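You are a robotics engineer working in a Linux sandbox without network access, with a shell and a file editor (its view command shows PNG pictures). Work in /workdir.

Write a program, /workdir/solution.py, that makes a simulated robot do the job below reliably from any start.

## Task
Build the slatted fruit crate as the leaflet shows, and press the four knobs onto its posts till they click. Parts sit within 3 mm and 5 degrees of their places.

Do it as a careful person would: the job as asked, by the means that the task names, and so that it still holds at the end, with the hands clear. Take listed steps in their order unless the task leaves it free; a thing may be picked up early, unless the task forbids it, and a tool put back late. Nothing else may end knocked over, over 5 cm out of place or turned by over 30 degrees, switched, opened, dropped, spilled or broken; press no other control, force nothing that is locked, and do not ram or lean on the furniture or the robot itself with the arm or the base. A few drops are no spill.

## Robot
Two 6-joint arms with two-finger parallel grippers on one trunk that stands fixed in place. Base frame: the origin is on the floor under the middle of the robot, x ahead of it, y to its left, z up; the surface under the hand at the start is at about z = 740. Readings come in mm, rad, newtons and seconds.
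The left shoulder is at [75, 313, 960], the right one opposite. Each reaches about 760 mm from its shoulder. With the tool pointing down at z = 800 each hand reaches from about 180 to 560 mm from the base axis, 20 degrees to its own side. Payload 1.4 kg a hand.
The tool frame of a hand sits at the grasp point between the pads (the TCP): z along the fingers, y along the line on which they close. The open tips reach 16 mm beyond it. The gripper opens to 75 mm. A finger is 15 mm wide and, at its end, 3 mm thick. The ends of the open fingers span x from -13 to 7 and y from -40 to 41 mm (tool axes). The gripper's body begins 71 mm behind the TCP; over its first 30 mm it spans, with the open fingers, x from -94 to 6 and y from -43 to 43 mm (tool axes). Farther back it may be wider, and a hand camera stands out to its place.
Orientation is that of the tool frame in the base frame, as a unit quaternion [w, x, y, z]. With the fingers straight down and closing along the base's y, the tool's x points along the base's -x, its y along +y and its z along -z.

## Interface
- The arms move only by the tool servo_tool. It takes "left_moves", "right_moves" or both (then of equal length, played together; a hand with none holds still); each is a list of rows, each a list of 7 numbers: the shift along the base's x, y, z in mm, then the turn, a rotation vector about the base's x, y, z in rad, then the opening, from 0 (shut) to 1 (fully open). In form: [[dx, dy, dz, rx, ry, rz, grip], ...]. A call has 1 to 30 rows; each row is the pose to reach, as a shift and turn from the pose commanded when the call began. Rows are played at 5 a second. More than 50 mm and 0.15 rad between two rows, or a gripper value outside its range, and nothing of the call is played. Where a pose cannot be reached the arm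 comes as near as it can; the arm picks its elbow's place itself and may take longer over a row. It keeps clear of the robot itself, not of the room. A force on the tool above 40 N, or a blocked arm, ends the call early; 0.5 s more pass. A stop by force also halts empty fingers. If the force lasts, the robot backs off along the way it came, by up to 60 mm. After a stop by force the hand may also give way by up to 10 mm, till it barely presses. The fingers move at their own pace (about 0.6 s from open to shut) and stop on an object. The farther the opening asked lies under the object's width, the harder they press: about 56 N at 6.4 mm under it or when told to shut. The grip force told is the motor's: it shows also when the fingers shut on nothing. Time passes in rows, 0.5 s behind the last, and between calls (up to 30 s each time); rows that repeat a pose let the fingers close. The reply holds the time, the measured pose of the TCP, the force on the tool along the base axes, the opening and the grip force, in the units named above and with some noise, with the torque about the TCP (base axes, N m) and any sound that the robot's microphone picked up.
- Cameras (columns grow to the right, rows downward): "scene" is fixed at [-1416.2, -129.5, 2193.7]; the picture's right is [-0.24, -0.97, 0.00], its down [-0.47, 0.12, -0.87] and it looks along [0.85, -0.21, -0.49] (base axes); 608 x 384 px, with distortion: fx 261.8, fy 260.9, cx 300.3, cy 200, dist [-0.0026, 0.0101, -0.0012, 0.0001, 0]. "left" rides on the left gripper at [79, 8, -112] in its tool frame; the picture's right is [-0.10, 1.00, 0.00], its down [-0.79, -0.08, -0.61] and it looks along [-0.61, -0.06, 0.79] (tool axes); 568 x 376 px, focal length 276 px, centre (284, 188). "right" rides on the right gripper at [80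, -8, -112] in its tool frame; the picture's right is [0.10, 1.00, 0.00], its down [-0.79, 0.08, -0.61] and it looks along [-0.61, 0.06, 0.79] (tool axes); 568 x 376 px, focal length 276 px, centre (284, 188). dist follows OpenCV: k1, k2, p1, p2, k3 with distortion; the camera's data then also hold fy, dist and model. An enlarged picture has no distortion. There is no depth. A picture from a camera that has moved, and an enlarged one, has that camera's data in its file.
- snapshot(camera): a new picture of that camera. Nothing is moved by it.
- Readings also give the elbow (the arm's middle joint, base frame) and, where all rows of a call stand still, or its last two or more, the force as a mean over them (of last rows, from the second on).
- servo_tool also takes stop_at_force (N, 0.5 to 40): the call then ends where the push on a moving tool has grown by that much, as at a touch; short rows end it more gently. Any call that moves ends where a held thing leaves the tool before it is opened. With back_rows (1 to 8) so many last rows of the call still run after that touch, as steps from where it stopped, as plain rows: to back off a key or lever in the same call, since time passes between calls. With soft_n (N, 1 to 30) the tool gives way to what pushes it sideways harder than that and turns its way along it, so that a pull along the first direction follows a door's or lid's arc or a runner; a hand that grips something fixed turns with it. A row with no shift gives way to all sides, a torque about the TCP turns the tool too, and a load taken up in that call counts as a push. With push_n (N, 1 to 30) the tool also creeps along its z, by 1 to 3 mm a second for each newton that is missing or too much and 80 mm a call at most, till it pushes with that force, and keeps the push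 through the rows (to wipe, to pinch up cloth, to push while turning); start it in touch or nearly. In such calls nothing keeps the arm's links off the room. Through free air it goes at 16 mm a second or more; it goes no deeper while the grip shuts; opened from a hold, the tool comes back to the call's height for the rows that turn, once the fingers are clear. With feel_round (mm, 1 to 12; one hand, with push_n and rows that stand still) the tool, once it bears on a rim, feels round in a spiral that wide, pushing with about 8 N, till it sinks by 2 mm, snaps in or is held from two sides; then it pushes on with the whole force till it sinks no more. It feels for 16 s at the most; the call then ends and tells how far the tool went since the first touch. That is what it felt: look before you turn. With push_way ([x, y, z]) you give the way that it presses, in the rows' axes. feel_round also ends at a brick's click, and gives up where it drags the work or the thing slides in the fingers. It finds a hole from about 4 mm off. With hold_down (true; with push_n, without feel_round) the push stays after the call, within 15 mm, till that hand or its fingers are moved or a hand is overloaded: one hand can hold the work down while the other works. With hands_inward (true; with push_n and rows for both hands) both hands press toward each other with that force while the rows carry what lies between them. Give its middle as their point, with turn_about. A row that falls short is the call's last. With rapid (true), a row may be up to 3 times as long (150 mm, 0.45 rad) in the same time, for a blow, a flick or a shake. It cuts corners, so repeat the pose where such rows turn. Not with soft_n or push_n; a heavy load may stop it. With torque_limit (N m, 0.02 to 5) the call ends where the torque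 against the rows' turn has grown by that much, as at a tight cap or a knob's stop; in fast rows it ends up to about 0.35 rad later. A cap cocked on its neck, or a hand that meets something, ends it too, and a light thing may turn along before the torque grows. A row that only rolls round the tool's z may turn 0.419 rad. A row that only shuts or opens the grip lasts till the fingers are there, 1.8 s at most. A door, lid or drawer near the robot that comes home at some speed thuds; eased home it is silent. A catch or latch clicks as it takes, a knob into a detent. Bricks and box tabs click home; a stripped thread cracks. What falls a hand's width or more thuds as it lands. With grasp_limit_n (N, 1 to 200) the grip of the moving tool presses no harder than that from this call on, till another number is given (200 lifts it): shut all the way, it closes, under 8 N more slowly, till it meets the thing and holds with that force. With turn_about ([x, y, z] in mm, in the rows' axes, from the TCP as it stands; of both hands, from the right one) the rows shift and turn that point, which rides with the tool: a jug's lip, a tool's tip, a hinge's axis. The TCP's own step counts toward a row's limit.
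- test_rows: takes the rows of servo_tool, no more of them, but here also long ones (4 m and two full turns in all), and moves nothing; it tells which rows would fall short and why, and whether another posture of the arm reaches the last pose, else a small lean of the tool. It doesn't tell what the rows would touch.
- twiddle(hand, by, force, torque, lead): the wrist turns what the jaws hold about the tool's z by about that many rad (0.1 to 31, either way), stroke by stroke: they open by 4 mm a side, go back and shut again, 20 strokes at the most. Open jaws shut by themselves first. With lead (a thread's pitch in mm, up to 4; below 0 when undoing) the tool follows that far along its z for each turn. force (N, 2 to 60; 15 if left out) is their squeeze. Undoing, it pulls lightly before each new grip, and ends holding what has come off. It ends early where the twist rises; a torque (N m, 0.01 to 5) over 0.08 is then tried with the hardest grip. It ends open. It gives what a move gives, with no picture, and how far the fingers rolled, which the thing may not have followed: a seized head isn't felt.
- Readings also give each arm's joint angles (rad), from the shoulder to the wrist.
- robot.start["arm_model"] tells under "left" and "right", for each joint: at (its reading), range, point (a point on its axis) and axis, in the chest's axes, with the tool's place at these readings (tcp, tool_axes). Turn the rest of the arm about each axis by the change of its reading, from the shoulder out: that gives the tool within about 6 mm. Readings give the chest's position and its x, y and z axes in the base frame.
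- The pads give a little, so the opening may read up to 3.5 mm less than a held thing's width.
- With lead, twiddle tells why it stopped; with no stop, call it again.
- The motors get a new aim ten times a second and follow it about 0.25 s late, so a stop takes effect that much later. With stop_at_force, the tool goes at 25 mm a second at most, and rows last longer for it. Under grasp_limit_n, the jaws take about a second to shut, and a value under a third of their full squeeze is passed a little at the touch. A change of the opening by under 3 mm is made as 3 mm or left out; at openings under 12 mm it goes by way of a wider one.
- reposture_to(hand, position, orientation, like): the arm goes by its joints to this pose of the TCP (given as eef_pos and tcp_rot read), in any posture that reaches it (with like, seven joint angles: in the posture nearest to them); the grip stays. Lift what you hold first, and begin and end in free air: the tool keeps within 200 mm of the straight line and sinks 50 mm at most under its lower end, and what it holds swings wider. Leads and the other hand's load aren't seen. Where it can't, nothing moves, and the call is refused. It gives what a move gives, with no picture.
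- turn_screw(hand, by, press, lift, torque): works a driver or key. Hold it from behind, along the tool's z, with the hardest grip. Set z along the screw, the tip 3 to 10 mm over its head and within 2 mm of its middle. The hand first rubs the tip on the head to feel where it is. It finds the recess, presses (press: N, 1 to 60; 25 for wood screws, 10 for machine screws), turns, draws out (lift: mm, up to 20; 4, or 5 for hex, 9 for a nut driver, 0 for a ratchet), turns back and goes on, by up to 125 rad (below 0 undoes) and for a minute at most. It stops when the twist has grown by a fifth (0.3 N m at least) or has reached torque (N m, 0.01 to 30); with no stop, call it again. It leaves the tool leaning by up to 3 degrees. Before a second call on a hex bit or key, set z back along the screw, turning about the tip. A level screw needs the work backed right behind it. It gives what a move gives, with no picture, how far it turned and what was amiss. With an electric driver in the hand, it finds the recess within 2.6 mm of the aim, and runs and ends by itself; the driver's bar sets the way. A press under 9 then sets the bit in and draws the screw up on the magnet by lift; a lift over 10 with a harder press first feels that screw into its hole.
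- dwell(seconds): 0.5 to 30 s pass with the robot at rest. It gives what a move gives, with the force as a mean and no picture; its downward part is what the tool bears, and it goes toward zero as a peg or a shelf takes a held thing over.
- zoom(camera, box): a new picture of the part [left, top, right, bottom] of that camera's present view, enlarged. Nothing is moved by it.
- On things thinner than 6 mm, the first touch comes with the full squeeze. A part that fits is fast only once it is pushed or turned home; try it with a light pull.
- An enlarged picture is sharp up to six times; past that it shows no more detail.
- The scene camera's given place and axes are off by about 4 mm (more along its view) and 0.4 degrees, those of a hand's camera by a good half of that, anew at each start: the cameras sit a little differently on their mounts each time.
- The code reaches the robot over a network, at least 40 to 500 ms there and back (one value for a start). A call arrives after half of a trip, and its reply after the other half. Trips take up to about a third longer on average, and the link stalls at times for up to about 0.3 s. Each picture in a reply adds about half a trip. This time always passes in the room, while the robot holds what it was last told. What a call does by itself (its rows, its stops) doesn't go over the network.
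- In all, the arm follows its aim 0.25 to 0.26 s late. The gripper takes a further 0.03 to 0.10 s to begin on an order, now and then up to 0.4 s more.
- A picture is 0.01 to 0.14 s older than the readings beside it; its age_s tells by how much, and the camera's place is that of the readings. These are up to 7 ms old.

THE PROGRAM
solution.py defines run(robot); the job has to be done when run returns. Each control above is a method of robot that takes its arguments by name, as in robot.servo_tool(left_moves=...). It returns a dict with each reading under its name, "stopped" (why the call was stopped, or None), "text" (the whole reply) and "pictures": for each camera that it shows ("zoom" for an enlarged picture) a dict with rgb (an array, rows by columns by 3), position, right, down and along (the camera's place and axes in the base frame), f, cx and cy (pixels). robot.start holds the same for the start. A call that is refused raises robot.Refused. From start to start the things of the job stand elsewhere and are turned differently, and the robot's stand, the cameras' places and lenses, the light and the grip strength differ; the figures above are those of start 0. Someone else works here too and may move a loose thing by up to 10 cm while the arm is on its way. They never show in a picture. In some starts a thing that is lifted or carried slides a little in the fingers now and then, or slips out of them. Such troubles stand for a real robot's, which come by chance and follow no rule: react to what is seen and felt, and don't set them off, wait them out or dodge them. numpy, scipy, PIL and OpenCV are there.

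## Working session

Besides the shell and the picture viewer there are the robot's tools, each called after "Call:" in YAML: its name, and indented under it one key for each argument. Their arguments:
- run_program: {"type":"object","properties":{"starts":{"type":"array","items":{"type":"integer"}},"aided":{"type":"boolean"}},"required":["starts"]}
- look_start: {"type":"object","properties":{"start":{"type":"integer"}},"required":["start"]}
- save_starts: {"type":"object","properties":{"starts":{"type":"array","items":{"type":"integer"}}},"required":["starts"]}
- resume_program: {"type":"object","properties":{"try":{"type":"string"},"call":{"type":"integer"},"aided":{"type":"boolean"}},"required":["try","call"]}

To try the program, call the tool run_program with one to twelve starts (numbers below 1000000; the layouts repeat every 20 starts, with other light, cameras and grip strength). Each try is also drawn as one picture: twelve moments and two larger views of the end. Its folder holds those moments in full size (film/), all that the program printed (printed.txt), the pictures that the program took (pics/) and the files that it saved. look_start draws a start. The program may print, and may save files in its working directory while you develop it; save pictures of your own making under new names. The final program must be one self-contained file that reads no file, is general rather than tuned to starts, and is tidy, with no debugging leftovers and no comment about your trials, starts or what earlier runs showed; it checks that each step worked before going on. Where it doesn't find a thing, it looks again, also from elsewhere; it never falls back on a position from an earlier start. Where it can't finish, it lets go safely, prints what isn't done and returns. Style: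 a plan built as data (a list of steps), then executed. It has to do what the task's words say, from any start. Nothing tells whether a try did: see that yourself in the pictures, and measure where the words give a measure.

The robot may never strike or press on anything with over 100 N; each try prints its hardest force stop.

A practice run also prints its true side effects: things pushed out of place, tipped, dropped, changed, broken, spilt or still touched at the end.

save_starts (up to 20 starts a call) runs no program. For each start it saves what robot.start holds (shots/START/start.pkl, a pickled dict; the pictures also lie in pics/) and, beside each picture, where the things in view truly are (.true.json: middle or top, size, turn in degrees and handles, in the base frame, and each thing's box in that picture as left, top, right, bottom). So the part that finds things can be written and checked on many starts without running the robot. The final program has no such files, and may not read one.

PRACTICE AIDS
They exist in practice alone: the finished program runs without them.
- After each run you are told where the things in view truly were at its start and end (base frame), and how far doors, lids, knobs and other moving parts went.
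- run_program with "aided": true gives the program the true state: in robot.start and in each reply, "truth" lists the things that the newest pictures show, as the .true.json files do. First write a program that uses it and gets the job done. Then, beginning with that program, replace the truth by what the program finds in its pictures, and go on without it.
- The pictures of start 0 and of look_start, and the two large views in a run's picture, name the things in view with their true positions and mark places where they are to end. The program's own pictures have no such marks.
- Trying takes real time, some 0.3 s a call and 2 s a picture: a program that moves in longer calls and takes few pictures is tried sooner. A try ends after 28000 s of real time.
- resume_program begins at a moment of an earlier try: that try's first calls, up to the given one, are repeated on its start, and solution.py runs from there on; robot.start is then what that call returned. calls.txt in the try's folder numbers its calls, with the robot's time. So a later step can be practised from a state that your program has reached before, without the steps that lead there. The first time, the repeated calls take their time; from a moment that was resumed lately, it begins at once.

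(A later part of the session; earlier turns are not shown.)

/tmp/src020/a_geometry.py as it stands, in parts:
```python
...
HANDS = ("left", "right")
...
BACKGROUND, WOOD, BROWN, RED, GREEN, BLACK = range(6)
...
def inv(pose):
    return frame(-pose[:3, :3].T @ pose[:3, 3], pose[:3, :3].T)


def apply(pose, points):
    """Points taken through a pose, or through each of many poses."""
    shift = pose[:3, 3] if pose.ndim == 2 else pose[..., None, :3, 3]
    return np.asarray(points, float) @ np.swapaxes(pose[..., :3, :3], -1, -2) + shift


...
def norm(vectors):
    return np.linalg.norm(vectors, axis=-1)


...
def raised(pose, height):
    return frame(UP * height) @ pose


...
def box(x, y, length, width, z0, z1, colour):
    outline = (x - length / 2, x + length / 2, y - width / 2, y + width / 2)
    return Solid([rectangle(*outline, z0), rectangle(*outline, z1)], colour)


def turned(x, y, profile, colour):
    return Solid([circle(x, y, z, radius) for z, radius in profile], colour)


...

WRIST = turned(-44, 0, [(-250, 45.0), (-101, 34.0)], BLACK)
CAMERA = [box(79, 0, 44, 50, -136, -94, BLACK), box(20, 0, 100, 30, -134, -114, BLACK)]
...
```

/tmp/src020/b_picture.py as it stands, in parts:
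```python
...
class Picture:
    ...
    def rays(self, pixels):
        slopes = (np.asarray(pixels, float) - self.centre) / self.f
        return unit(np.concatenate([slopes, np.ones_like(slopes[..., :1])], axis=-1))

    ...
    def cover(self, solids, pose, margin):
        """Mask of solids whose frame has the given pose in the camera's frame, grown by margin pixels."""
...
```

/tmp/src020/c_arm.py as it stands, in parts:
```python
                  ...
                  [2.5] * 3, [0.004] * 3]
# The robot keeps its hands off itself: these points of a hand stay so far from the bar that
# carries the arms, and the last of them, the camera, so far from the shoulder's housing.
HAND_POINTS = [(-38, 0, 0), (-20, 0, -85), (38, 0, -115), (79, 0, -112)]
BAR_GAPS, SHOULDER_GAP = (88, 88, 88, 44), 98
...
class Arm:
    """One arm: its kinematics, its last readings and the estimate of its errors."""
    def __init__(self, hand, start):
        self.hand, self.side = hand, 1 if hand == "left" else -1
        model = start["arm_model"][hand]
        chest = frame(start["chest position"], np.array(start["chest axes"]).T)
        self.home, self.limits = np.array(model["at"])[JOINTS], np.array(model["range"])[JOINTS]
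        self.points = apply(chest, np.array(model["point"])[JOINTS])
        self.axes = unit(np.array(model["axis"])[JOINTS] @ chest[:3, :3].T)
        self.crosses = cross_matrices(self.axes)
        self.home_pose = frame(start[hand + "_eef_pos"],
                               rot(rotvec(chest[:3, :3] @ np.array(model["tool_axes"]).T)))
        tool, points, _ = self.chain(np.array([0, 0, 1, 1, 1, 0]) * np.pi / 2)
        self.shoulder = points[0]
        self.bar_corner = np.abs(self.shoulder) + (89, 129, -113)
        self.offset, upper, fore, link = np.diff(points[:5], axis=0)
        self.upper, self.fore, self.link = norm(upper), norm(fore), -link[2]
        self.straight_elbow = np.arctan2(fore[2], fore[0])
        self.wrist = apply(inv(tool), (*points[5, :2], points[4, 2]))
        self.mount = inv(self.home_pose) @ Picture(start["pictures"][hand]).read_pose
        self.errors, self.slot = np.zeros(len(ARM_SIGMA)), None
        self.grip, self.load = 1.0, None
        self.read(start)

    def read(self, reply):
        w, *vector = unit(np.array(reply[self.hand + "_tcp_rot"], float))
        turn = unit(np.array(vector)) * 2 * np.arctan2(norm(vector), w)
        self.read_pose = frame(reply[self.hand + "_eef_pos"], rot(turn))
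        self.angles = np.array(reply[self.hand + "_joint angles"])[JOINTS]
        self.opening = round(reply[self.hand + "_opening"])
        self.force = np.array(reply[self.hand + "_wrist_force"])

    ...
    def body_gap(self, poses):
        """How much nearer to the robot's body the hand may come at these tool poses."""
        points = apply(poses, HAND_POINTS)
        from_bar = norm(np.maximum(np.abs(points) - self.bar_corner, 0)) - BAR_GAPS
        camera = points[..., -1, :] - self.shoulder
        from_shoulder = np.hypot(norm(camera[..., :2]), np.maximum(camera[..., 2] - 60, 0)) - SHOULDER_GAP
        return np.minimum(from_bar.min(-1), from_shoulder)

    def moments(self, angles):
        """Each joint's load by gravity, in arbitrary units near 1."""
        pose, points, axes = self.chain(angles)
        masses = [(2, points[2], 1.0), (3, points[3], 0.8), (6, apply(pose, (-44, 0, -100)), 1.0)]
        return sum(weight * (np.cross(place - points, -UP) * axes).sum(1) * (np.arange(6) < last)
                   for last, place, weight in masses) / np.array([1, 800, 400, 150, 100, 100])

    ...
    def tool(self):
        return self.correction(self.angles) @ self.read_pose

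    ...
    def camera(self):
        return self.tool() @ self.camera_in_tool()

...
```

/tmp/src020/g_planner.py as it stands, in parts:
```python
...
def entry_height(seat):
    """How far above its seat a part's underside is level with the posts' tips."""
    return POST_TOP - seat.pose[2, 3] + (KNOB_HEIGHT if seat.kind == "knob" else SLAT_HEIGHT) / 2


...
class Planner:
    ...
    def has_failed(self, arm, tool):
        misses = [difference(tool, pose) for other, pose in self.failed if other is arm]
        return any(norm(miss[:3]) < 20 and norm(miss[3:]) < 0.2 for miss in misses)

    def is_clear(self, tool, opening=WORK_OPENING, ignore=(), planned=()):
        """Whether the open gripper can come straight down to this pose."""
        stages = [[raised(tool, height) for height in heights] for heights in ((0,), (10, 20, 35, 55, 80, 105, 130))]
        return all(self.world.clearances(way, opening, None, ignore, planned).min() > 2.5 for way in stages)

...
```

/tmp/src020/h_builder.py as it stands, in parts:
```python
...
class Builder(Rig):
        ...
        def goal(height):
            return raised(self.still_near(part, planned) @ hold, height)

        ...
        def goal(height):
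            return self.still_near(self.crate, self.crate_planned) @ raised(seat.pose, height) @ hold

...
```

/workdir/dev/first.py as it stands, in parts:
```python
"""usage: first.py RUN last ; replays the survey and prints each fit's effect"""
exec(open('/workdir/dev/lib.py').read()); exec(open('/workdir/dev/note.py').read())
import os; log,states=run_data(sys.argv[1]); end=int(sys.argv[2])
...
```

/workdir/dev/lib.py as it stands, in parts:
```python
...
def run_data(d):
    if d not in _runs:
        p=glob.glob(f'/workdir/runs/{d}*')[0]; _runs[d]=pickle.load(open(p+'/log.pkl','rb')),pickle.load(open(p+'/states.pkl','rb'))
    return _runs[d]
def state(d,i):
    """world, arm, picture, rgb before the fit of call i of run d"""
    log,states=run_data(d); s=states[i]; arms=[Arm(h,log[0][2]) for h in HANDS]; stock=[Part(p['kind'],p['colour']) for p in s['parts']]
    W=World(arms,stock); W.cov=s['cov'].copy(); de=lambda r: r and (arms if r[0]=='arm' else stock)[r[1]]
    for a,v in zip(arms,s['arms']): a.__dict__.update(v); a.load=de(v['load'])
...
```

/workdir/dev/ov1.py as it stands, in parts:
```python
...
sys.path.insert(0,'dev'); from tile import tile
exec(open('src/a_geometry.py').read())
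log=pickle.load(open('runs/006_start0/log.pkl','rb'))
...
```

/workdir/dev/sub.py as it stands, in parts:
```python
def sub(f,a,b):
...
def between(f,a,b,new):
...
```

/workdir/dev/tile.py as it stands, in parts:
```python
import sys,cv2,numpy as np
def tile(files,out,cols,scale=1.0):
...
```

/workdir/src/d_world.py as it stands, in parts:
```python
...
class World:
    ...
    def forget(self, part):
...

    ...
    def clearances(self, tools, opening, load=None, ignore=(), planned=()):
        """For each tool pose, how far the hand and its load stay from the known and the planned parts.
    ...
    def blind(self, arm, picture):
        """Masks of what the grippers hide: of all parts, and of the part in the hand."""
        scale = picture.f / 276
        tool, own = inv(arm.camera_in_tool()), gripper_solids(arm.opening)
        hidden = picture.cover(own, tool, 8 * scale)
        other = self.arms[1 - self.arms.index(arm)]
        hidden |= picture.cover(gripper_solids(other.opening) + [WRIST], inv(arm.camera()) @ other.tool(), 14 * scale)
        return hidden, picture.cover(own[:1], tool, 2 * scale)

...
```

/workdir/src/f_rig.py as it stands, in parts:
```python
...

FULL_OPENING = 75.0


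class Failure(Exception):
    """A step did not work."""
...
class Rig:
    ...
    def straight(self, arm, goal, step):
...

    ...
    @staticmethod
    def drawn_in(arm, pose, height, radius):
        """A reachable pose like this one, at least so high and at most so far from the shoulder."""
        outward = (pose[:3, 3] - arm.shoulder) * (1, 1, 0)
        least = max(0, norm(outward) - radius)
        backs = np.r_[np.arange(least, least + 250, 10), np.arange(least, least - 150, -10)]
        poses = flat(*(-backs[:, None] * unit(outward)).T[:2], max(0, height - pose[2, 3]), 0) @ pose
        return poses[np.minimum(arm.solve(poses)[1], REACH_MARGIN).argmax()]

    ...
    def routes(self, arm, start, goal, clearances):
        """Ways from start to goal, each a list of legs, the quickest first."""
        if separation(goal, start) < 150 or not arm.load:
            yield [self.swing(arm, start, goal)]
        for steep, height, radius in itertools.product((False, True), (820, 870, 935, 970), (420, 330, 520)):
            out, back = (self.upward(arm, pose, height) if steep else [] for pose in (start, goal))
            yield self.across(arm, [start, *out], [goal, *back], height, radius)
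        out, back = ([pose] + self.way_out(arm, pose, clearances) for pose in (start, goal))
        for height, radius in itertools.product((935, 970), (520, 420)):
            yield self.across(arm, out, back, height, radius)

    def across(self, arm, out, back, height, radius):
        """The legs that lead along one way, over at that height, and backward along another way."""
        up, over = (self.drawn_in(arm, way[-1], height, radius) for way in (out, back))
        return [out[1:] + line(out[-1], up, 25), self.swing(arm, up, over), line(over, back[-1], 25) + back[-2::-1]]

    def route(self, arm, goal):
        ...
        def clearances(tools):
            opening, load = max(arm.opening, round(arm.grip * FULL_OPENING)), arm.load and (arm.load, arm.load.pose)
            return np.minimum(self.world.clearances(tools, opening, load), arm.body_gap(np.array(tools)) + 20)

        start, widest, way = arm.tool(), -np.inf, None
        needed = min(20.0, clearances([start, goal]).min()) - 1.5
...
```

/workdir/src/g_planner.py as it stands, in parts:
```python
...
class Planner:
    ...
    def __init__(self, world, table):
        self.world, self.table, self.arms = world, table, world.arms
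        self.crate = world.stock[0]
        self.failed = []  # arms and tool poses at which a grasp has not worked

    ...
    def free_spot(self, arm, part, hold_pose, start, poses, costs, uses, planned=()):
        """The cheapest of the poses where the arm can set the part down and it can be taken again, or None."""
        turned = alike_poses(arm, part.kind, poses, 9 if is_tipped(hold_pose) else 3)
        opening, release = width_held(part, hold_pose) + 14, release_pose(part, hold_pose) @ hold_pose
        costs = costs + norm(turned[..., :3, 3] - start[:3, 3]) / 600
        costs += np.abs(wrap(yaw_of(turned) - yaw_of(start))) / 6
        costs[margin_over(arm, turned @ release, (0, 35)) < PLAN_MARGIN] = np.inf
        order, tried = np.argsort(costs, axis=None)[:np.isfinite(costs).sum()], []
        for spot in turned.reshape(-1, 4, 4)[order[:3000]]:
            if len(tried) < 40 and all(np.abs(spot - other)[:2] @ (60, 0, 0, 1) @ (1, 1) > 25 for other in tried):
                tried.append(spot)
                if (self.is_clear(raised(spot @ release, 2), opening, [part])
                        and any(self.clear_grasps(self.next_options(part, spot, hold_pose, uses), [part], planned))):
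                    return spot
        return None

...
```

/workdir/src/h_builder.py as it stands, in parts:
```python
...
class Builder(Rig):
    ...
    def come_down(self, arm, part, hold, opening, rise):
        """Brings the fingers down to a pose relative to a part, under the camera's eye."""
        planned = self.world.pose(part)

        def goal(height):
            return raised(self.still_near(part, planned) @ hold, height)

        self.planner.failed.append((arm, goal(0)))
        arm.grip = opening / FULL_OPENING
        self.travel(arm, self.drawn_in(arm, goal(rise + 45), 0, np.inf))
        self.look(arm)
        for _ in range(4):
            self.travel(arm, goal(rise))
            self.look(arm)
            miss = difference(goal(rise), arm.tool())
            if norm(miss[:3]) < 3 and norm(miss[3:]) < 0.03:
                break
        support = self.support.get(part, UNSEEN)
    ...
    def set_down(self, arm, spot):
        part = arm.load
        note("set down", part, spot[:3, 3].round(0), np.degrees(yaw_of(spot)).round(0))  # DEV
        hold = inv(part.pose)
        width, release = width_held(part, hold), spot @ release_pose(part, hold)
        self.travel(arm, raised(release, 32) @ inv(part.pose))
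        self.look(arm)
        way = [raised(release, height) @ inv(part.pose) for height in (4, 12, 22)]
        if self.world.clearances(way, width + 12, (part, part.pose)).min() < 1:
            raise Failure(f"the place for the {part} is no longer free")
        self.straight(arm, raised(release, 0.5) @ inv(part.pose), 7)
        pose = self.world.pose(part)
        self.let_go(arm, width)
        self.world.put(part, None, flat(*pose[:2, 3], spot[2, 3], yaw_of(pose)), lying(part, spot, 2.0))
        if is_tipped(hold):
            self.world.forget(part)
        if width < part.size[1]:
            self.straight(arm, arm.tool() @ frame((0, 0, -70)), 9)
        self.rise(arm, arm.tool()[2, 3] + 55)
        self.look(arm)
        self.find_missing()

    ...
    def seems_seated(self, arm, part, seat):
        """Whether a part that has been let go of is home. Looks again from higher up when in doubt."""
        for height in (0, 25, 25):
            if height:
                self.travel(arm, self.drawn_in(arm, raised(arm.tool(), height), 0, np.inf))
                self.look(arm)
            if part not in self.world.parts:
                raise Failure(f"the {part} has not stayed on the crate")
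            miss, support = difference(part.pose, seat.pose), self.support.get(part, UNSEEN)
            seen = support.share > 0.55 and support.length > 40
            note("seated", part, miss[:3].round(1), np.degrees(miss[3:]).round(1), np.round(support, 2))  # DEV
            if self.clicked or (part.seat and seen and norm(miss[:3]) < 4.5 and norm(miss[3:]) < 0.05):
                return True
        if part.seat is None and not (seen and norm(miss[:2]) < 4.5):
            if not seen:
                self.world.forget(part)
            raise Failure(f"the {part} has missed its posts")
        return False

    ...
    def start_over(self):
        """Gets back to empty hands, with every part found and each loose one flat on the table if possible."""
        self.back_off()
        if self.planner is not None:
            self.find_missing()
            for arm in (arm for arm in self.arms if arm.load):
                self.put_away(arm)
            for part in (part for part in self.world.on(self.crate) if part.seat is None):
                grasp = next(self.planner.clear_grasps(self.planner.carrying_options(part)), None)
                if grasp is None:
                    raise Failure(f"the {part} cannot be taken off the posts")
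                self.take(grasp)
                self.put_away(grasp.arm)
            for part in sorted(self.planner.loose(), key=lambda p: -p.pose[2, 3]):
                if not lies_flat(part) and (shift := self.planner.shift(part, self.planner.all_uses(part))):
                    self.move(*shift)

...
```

View /workdir/dev/t.png

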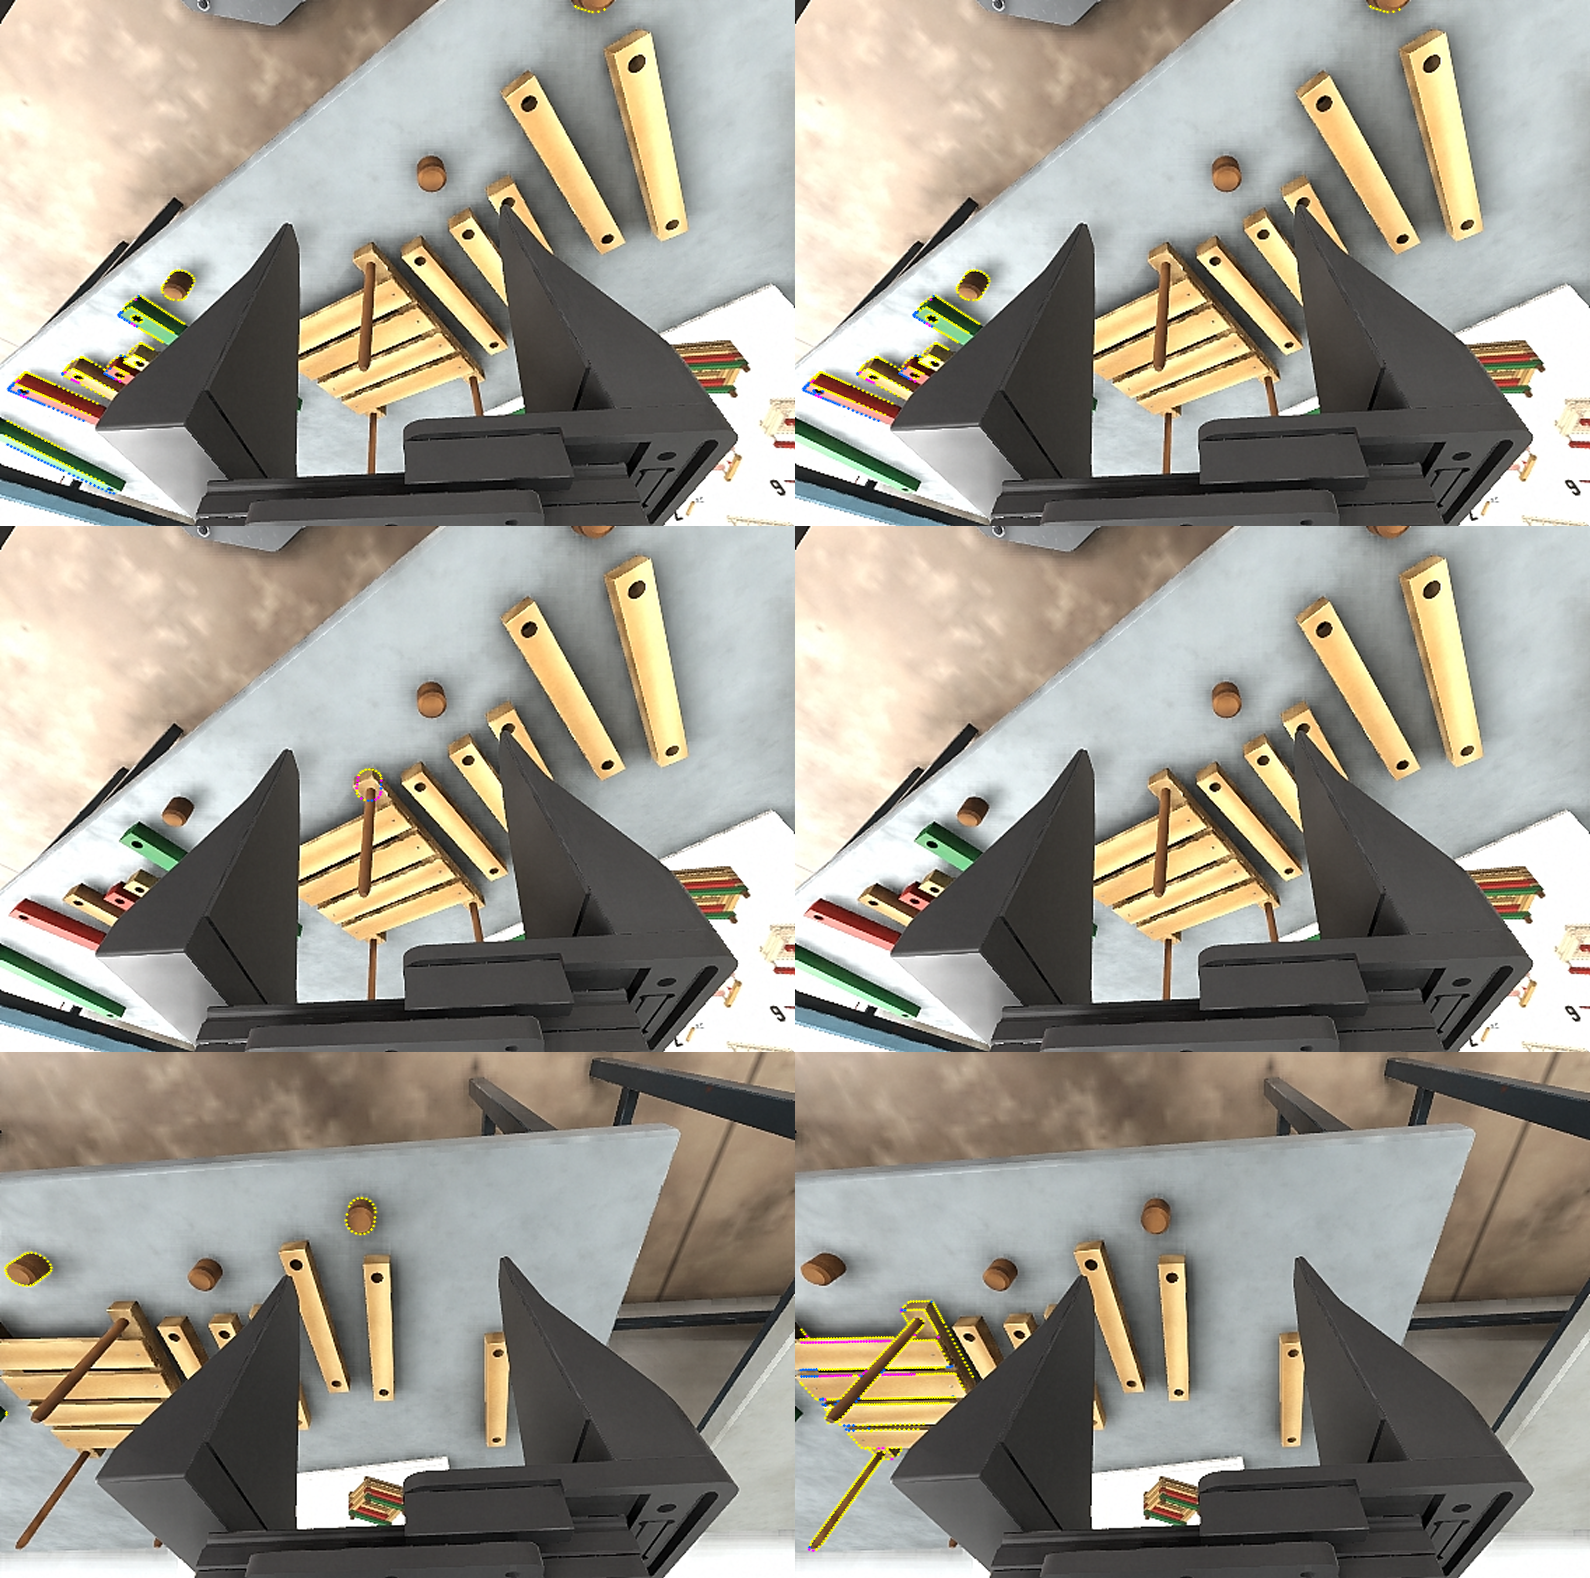

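```bash
cd /workdir; export OMP_NUM_THREADS=1 OPENBLAS_NUM_THREADS=1; cat > /tmp/p.py <<'EOF'
exec(open('/workdir/dev/sub.py').read())
# B: the load keeps off the robot
sub('c_arm.py','''    def moments(self, angles):''','''    def load_gap(self, poses):
        """How far the load stays from the shoulders, the upper arms and the bar between them at these tool poses."""
        points = apply(poses @ self.load.pose, self.load.cloud[::9])[..., :2]
        return norm(np.maximum(np.abs(points) - self.bar_corner[:2], 0)).min(-1)

    def moments(self, angles):''')
sub('f_rig.py','''            opening, load = max(arm.opening, round(arm.grip * FULL_OPENING)), arm.load and (arm.load, arm.load.pose)
            return np.minimum(self.world.clearances(tools, opening, load), arm.body_gap(np.array(tools)) + 20)
''','''            opening, load = max(arm.opening, round(arm.grip * FULL_OPENING)), arm.load and (arm.load, arm.load.pose)
            gaps = [self.world.clearances(tools, opening, load), arm.body_gap(np.array(tools)) + 20]
            return np.min(gaps + [arm.load_gap(np.array(tools))] if load else gaps, axis=0)
''')
between('f_rig.py','''    def drawn_in(arm, pose, height, radius):''','''        backs =''','''    def within_reach(arm, pose, height=0.0, span=(0, np.inf)):
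        """A reachable pose like this one, at least so high and within that span of distances from the shoulder."""
        outward = (pose[:3, 3] - arm.shoulder) * (1, 1, 0)
        least = norm(outward) - np.clip(norm(outward), *span)
''')
sub('f_rig.py','''        for steep, height, radius in itertools.product((False, True), (820, 870, 935, 970), (420, 330, 520)):''',
'''        for steep, height, span in itertools.product((False, True), (820, 870, 935, 970), SPANS):''')
sub('f_rig.py','''[goal, *back], height, radius)''','''[goal, *back], height, span)''')
sub('f_rig.py','''        for height, radius in itertools.product((935, 970), (520, 420)):
            yield self.across(arm, out, back, height, radius)

    def across(self, arm, out, back, height, radius):''','''        for height, span in itertools.product((935, 970), SPANS[::-1]):
            yield self.across(arm, out, back, height, span)

    def across(self, arm, out, back, height, span):''')
sub('f_rig.py','''self.drawn_in(arm, way[-1], height, radius)''','''self.within_reach(arm, way[-1], height, span)''')
sub('f_rig.py','''FULL_OPENING = 75.0
''','''FULL_OPENING = 75.0
SPANS = [(0, 420), (0, 330), (440, 440), (0, 520)]  # distances from the shoulder at which a hand may cross the table
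''')
sub('h_builder.py','''self.drawn_in(arm, goal(rise + 45), 0, np.inf)''','''self.within_reach(arm, goal(rise + 45))''')
sub('h_builder.py','''self.drawn_in(arm, raised(arm.tool(), height), 0, np.inf)''','''self.within_reach(arm, raised(arm.tool(), height))''')
# C: no part hovers over its posts
sub('h_builder.py','''            seen = support.share > 0.55 and support.length > 40
''','''            seen = support.share > 0.55 and support.length > 40 and miss[2] < entry_height(seat) + 8
''')
sub('h_builder.py','''                if grasp is None:
                    raise Failure(f"the {part} cannot be taken off the posts")''','''                if grasp is None:
                    self.world.forget(part)
                    raise Failure(f"the {part} cannot be taken off the posts")''')
# D: the bar hides what lies near it
sub('d_world.py','''        """Masks of what the grippers hide: of all parts, and of the part in the hand."""''','''        """Masks of what the robot hides: of all parts, and of the part in the hand."""''')
sub('d_world.py','''        return hidden, picture.cover(own[:1], tool, 2 * scale)''','''        hidden |= picture.cover([arm.bar_top], inv(arm.camera()), 2)
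        return hidden, picture.cover(own[:1], tool, 2 * scale)''')
sub('c_arm.py','''        self.bar_corner = np.abs(self.shoulder) + (89, 129, -113)
''','''        self.bar_corner = x, y, z = np.abs(self.shoulder) + (89, 129, -113)
        self.bar_top = box(0, 0, 2 * x, 2 * y, z - 1, z, BLACK)
''')
# E: the wrist is wider; no letting go after a stop
sub('a_geometry.py','''WRIST = turned(-44, 0, [(-250, 45.0), (-101, 34.0)], BLACK)''','''WRIST = turned(-44, 0, [(-250, 55.0), (-195, 68.0), (-140, 68.0), (-101, 34.0)], BLACK)''')
sub('h_builder.py','''        self.straight(arm, raised(release, 0.5) @ inv(part.pose), 7)
        pose = self.world.pose(part)
''','''        self.straight(arm, raised(release, 0.5) @ inv(part.pose), 7)
        pose = self.world.pose(part)
        if pose[2, 3] > release[2, 3] + 9:
            self.planner.failed.append((arm, release @ hold))
            raise Failure(f"the {part} does not get down to the table")
''')
sub('g_planner.py','''                if (self.is_clear(raised(spot @ release, 2), opening, [part])
''','''                tool = raised(spot @ release, 2)
                if (not self.has_failed(arm, tool) and self.is_clear(tool, opening, [part])
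''')
sub('g_planner.py','''# arms and tool poses at which a grasp has not worked''','''# arms and tool poses at which taking or setting down has not worked''')
EOF
python3 /tmp/p.py; grep -n "drawn_in" -r src dev/*.py; cat > /tmp/v.py <<'EOF'
exec(open('/workdir/dev/lib.py').read())
log,states=run_data('020_start603'); ims=[]
for i in (112,1519,1523,1527,1550,1583):
    i=max(k for k in states if k<=i)
    W,arm,pic,rgb=state('020_start603',i); m=pic.cover([arm.bar_top],inv(arm.camera()),2); o=W.arms[1-W.arms.index(arm)]
    m2=pic.cover([WRIST],inv(arm.camera())@o.tool(),1)
    im=np.ascontiguousarray(rgb[:,:,::-1]).copy()
    for mm,c in ((m,(0,0,255)),(m2,(0,255,0))): cv2.drawContours(im,cv2.findContours(mm.astype(np.uint8),cv2.RETR_LIST,cv2.CHAIN_APPROX_NONE)[0],-1,c,1)
    print(i,arm.camera()[:3,3]); ims.append(im)
tile(ims,'/workdir/dev/t.png',3)
EOF
python3 /tmp/v.py
```

```text
dev/x_drop.py:12:            h = rng.uniform(800, 910); goal = b.drawn_in(arm, arm.tool(), h, 450)
dev/x_drop.py:21:                b.travel(arm, b.drawn_in(arm, frame((*(at + back * out)[:2], z), tool_down(hd + t, 0.05)), 0, np.inf)); b.look(arm)
112 [ 225.12 -269.87  939.15]
1519 [149.88 -58.45 963.28]
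1523 [145.82 -67.66 919.64]
1527 [ 158.07 -140.61 1001.75]
1550 [144.28 -61.43 925.49]
1583 [149.59 -84.61 887.64]
```

View /workdir/dev/t.png

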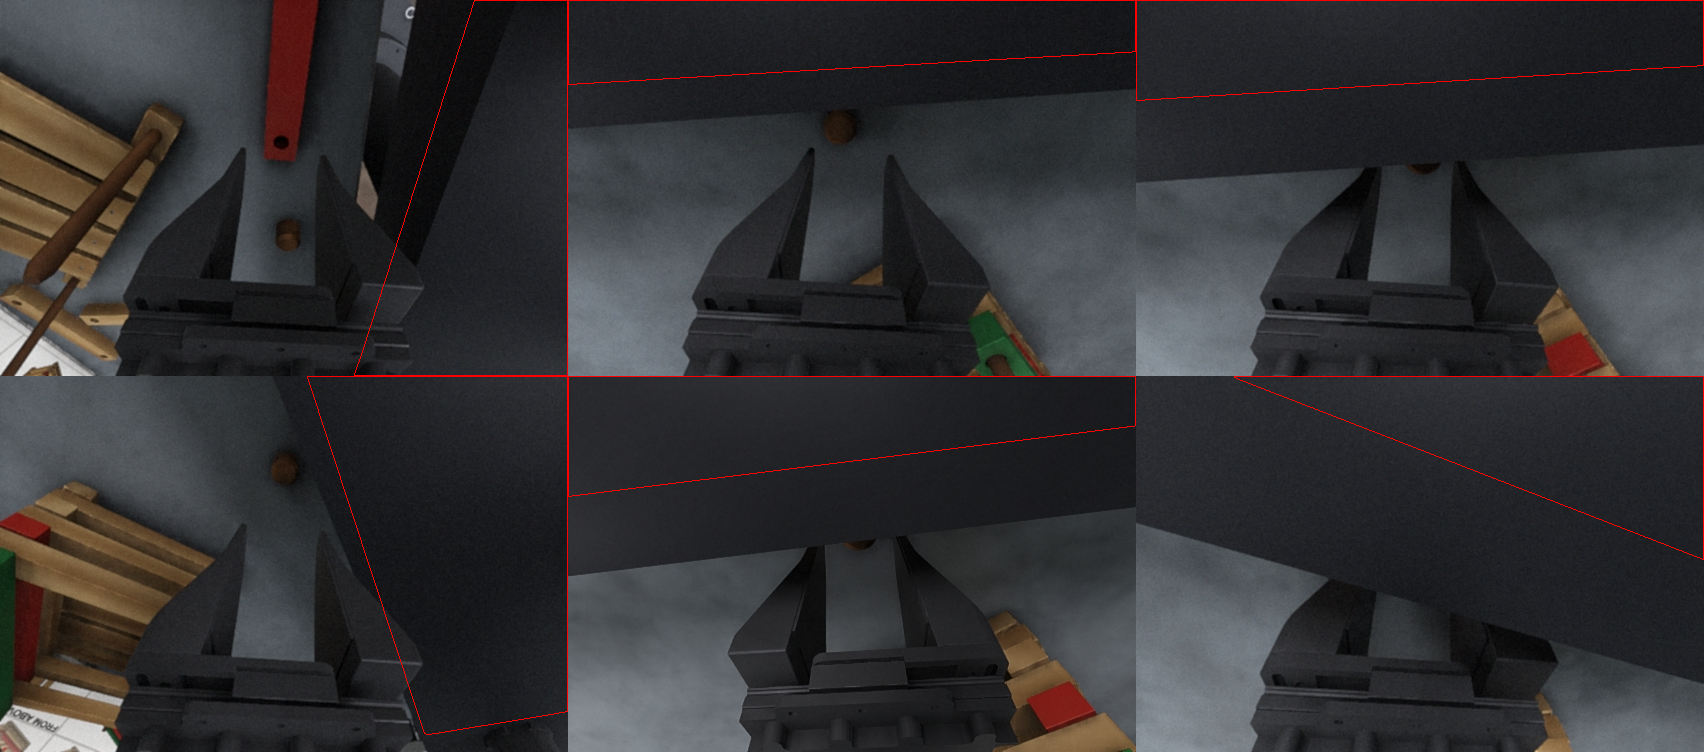

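```bash
cd /workdir; export OMP_NUM_THREADS=1; cat > /tmp/v2.py <<'EOF'
exec(open('/workdir/dev/lib.py').read())
log,states=run_data('020_start603'); A=[];b=[]
for i,px in {1519:[(0,128),(567,89)],1523:[(0,182),(567,145)],1527:[(275,0),(330,112)],1550:[(0,199),(567,131)],1583:[(0,147),(567,305)],112:[(420,60),(390,160)]}.items():
    i=max(k for k in states if k<=i); W,arm,pic,rgb=state('020_start603',i); c=arm.camera()
    r=pic.rays(px)@c[:3,:3].T
    print(i,c[:3,3],[(c[:3,3]+q*(z-c[2,3])/q[2]).round(0) for z in (847,865) for q in r])
EOF
python3 /tmp/v2.py
```

```text
1519 [149.88 -58.45 963.28] [array([ 167., -173.,  847.]), array([164.,  60., 847.]), array([ 164., -155.,  865.]), array([162.,  41., 865.])]
1523 [145.82 -67.66 919.64] [array([ 170., -146.,  847.]), array([169.,  10., 847.]), array([ 164., -127.,  865.]), array([163.,  -9., 865.])]
1527 [ 158.07 -140.61 1001.75] [array([ 166., -134.,  847.]), array([160., -71., 847.]), array([ 165., -134.,  865.]), array([160., -79., 865.])]
1550 [144.28 -61.43 925.49] [array([ 172., -159.,  847.]), array([169.,  13., 847.]), array([ 165., -137.,  865.]), array([163.,  -4., 865.])]
1583 [149.59 -84.61 887.64] [array([ 173., -120.,  847.]), array([171., -16., 847.]), array([ 163., -104.,  865.]), array([162., -46., 865.])]
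112 [ 225.12 -269.87  939.15] [array([ 185., -247.,  847.]), array([ 187., -211.,  847.]), array([ 192., -252.,  865.]), array([ 194., -222.,  865.])]
```

```bash
cd /workdir; export OMP_NUM_THREADS=1 OPENBLAS_NUM_THREADS=1; cat > /tmp/p.py <<'EOF'
exec(open('/workdir/dev/sub.py').read())
sub('c_arm.py','''box(0, 0, 2 * x, 2 * y, z - 1, z, BLACK)''','''box(0, 0, 2 * x, 2 * y, z + 17, z + 18, BLACK)''')
sub('d_world.py','''        hidden |= picture.cover([arm.bar_top], inv(arm.camera()), 2)
        return hidden, picture.cover(own[:1], tool, 2 * scale)''','''        bar = picture.cover([arm.bar_top], inv(arm.camera()), 5 * scale)
        return hidden | bar, picture.cover(own[:1], tool, 2 * scale) | bar''')
EOF
python3 /tmp/p.py; sed -i 's/b.drawn_in(arm, arm.tool(), h, 450)/b.within_reach(arm, arm.tool(), h, (0, 450))/; s/b.drawn_in(arm, frame((\*(at + back \* out)\[:2\], z), tool_down(hd + t, 0.05)), 0, np.inf)/b.within_reach(arm, frame((*(at + back * out)[:2], z), tool_down(hd + t, 0.05)))/' dev/x_drop.py; python3 /tmp/v.py >/dev/null; cp dev/t.png dev/t2.png; time python3 dev/dry.py 2>&1 | grep -v "^\[" | cut -c1-200
```

```text
1 OK moves 2 pulls 1 crate [436. -40.] 69.0 looks 144 calls 225 rows 1394 14s
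0 OK moves 4 pulls 1 crate [412. 120.] 51.0 looks 156 calls 237 rows 1420 20s
2 OK moves 2 pulls 1 crate [ 424. -100.] 46.0 looks 144 calls 224 rows 1365 17s
3 OK moves 2 pulls 1 crate [ 436. -180.] -10.0 looks 144 calls 220 rows 1372 17s
4 OK moves 2 pulls 1 crate [400.  20.] 88.0 looks 144 calls 226 rows 1429 15s
6 OK moves 2 pulls 1 crate [472.   0.] 59.0 looks 144 calls 225 rows 1368 16s
5 OK moves 5 pulls 1 crate [412.  20.] -87.0 looks 162 calls 255 rows 1599 27s
7 OK moves 2 pulls 1 crate [ 424. -100.] 36.0 looks 144 calls 222 rows 1397 16s
8 OK moves 4 pulls 1 crate [460. 120.] 40.0 looks 156 calls 245 rows 1414 25s
9 OK moves 4 pulls 1 crate [460. -40.] 61.0 looks 156 calls 237 rows 1488 16s
10 OK moves 3 pulls 1 crate [412.  20.] -85.0 looks 150 calls 236 rows 1561 21s
11 OK moves 4 pulls 1 crate [400.  20.] -89.0 looks 156 calls 246 rows 1605 24s
12 OK moves 2 pulls 1 crate [424.  20.] 82.0 looks 144 calls 227 rows 1393 16s
13 OK moves 2 pulls 1 crate [ 484. -140.] -31.0 looks 144 calls 220 rows 1411 16s
15 OK moves 1 pulls 1 crate [ 376. -180.] 3.0 looks 138 calls 208 rows 1349 20s
14 OK moves 6 pulls 1 crate [472.  20.] 57.0 looks 168 calls 273 rows 1720 40s
16 OK moves 3 pulls 1 crate [424. -80.] 44.0 looks 150 calls 229 rows 1372 18s
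17 OK moves 2 pulls 1 crate [484.  60.] 60.0 looks 144 calls 222 rows 1398 13s
18 OK moves 1 pulls 1 crate [ 400. -200.] -1.0 looks 138 calls 209 rows 1340 12s
19 OK moves 2 pulls 1 crate [ 460. -120.] -20.0 looks 144 calls 222 rows 1412 16s
real	3m20.857s
user	6m9.806s
sys	0m2.203s
```

View /workdir/dev/t2.png

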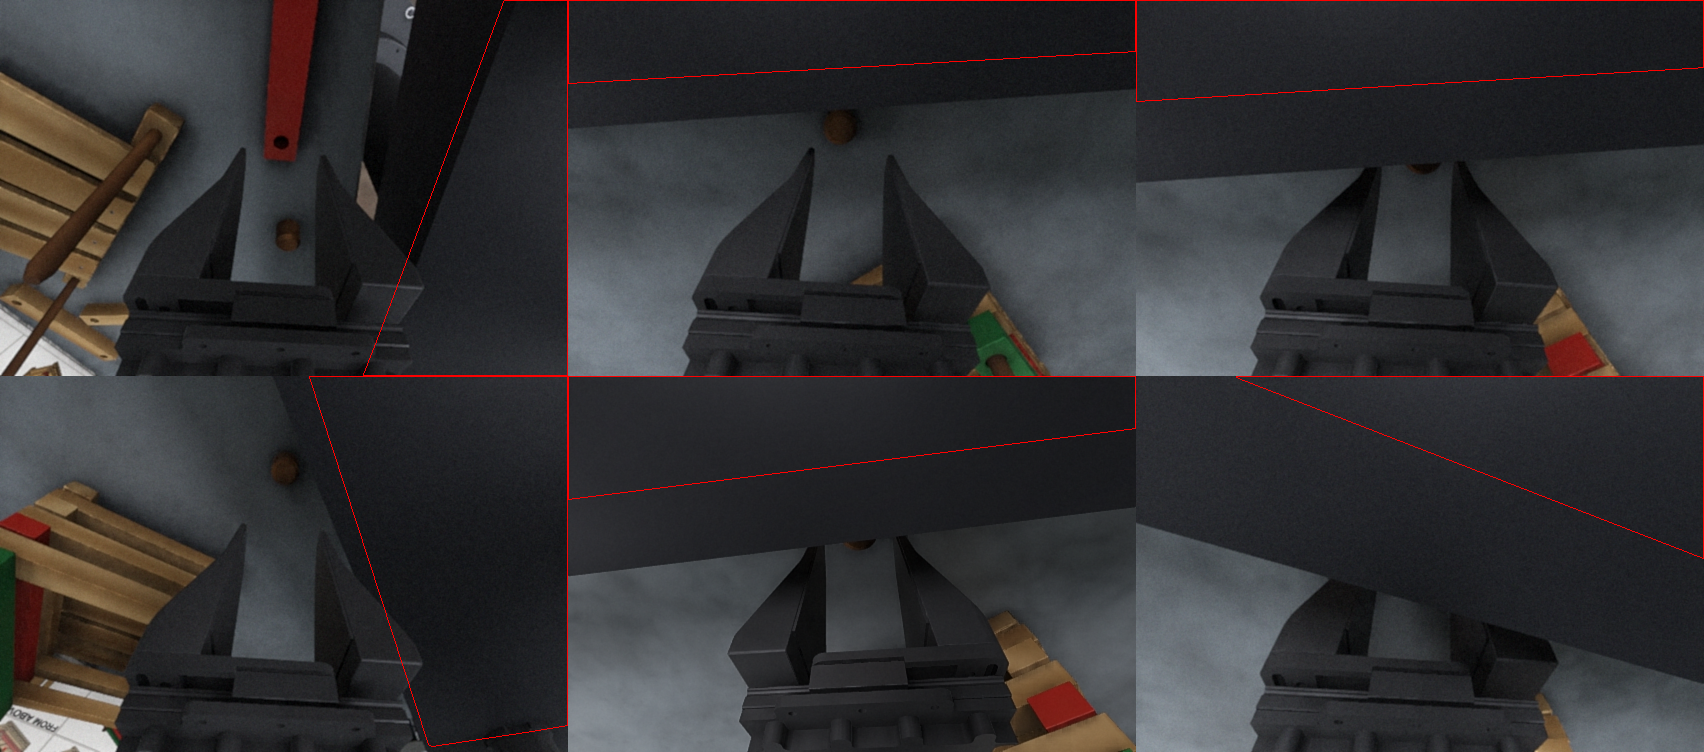

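```bash
cd /workdir; export OMP_NUM_THREADS=1; python3 - <<'EOF'
exec(open('/workdir/dev/lib.py').read())
for d in ['020_start603','020_start614','020_start601','020_start606']:
    log,states=run_data(d)
    for h in HANDS:
        a=Arm(h,log[0][2]); print(d,h,a.shoulder,a.bar_corner,log[0][2]['chest position'])
EOF
```

```text
020_start603 left [ 59.9 300.  919.1] [148.9 429.  806.1] [-0.1, 0.0, 960.0]
020_start603 right [  59.9 -300.   919.1] [148.9 429.  806.1] [-0.1, 0.0, 960.0]
020_start614 left [ 60.1 300.  919.2] [149.1 429.  806.2] [0.1, 0.0, 960.1]
020_start614 right [  60.1 -300.   919.2] [149.1 429.  806.2] [0.1, 0.0, 960.1]
020_start601 left [ 59.78 300.22 919.  ] [148.78 429.22 806.  ] [-0.1, 0.2, 959.9]
020_start601 right [  60.02 -299.78  919.  ] [149.02 428.78 806.  ] [-0.1, 0.2, 959.9]
020_start606 left [ 60.  299.8 919.2] [149.  428.8 806.2] [0.0, -0.2, 960.1]
020_start606 right [  60.  -300.2  919.2] [149.  429.2 806.2] [0.0, -0.2, 960.1]
```

```bash
cd /workdir; export OMP_NUM_THREADS=1 OPENBLAS_NUM_THREADS=1; cat > /tmp/p.py <<'EOF'
exec(open('/workdir/dev/sub.py').read())
between('c_arm.py','''        self.bar_corner = x, y, z =''','''        self.offset, upper''','''        self.bar_core = np.abs(self.shoulder) + (89, 129, -113)
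        self.bar_corner = x, y, z = np.abs(self.shoulder) + (104, 144, -54)
        self.bar_top = box(0, 0, 2 * x, 2 * y, z - 1, z, BLACK)
''')
sub('c_arm.py','''np.abs(points) - self.bar_corner, 0)) - BAR_GAPS''','''np.abs(points) - self.bar_core, 0)) - BAR_GAPS''')
sub('c_arm.py','''# The robot keeps its hands off itself: these points of a hand stay so far from the bar that
# carries the arms, and the last of them, the camera, so far from the shoulder's housing.''','''# The robot keeps its hands off itself: these points of a hand stay so far from the core of the bar
# that carries the arms, and the last of them, the camera, so far from the shoulder's housing.''')
EOF
python3 /tmp/p.py; python3 /tmp/v.py >/dev/null; cp dev/t.png dev/t2.png; time python3 dev/surveys.py 019 020 | cut -c1-200
```

```text
019_start500 calls 48 found 17 err mean 8 max 11 amiss 0 gone 5 zero0 [-0.05 -0.  ]
019_start503 calls 39 found 17 err mean 7 max 10 amiss 0 gone 3 zero0 [-0.34 -0.  ]
019_start505 calls 50 found 17 err mean 10 max 14 amiss 1 gone 11 zero0 [-0.5  -0.01]
019_start507 calls 41 found 17 err mean 7 max 9 amiss 0 gone 3 zero0 [-0.01  0.01]
019_start508 calls 39 found 17 err mean 9 max 12 amiss 0 gone 3 zero0 [-0.4  -0.01]
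019_start509 calls 41 found 17 err mean 12 max 13 amiss 0 gone 5 zero0 [-0.12 -0.01]
019_start513 calls 37 found 17 err mean 5 max 8 amiss 0 gone 3 zero0 [ 0.41 -0.  ]
019_start515 calls 86 found 17 err mean 5 max 6 amiss 3 gone 4 zero0 [-0.23 -0.01]
019_start516 calls 48 found 17 err mean 8 max 12 amiss 2 gone 2 zero0 [0.9  0.02]
019_start517 calls 46 found 17 err mean 3 max 4 amiss 1 gone 3 zero0 [-0.04 -0.  ]
019_start518 calls 33 found 17 err mean 8 max 11 amiss 0 gone 3 zero0 [0.32 0.01]
019_start519 calls 33 found 17 err mean 6 max 8 amiss 0 gone 5 zero0 [0.54 0.01]
020_start601 calls 43 found 16 err mean 7 max 9 amiss 0 gone 9 zero0 [-0.49  0.  ]
020_start602 calls 39 found 17 err mean 9 max 11 amiss 2 gone 5 zero0 [0.93 0.02]
020_start603 calls 39 found 17 err mean 7 max 12 amiss 0 gone 4 zero0 [-0.3 -0. ]
020_start604 calls 37 found 17 err mean 2 max 3 amiss 0 gone 5 zero0 [-0.46 -0.01]
020_start606 calls 37 found 17 err mean 4 max 5 amiss 0 gone 5 zero0 [-1.15 -0.  ]
020_start607 calls 41 found 17 err mean 8 max 9 amiss 0 gone 3 zero0 [-0.06  0.01]
020_start608 calls 39 found 17 err mean 8 max 9 amiss 0 gone 2 zero0 [-0.43 -0.02]
020_start609 calls 46 found 17 err mean 12 max 14 amiss 1 gone 9 zero0 [ 0.01 -0.01]
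020_start610 calls 47 found 17 err mean 10 max 14 amiss 0 gone 5 zero0 [-1.71  0.01]
020_start611 calls 41 found 17 err mean 8 max 11 amiss 0 gone 4 zero0 [ 0.42 -0.01]
020_start612 calls 47 found 17 err mean 10 max 13 amiss 0 gone 6 zero0 [ 0.66 -0.  ]
020_start614 calls 46 found 17 err mean 16 max 22 amiss 1 gone 9 zero0 [-0.5  -0.01]
real	3m26.153s
user	6m21.584s
sys	0m6.936s
```

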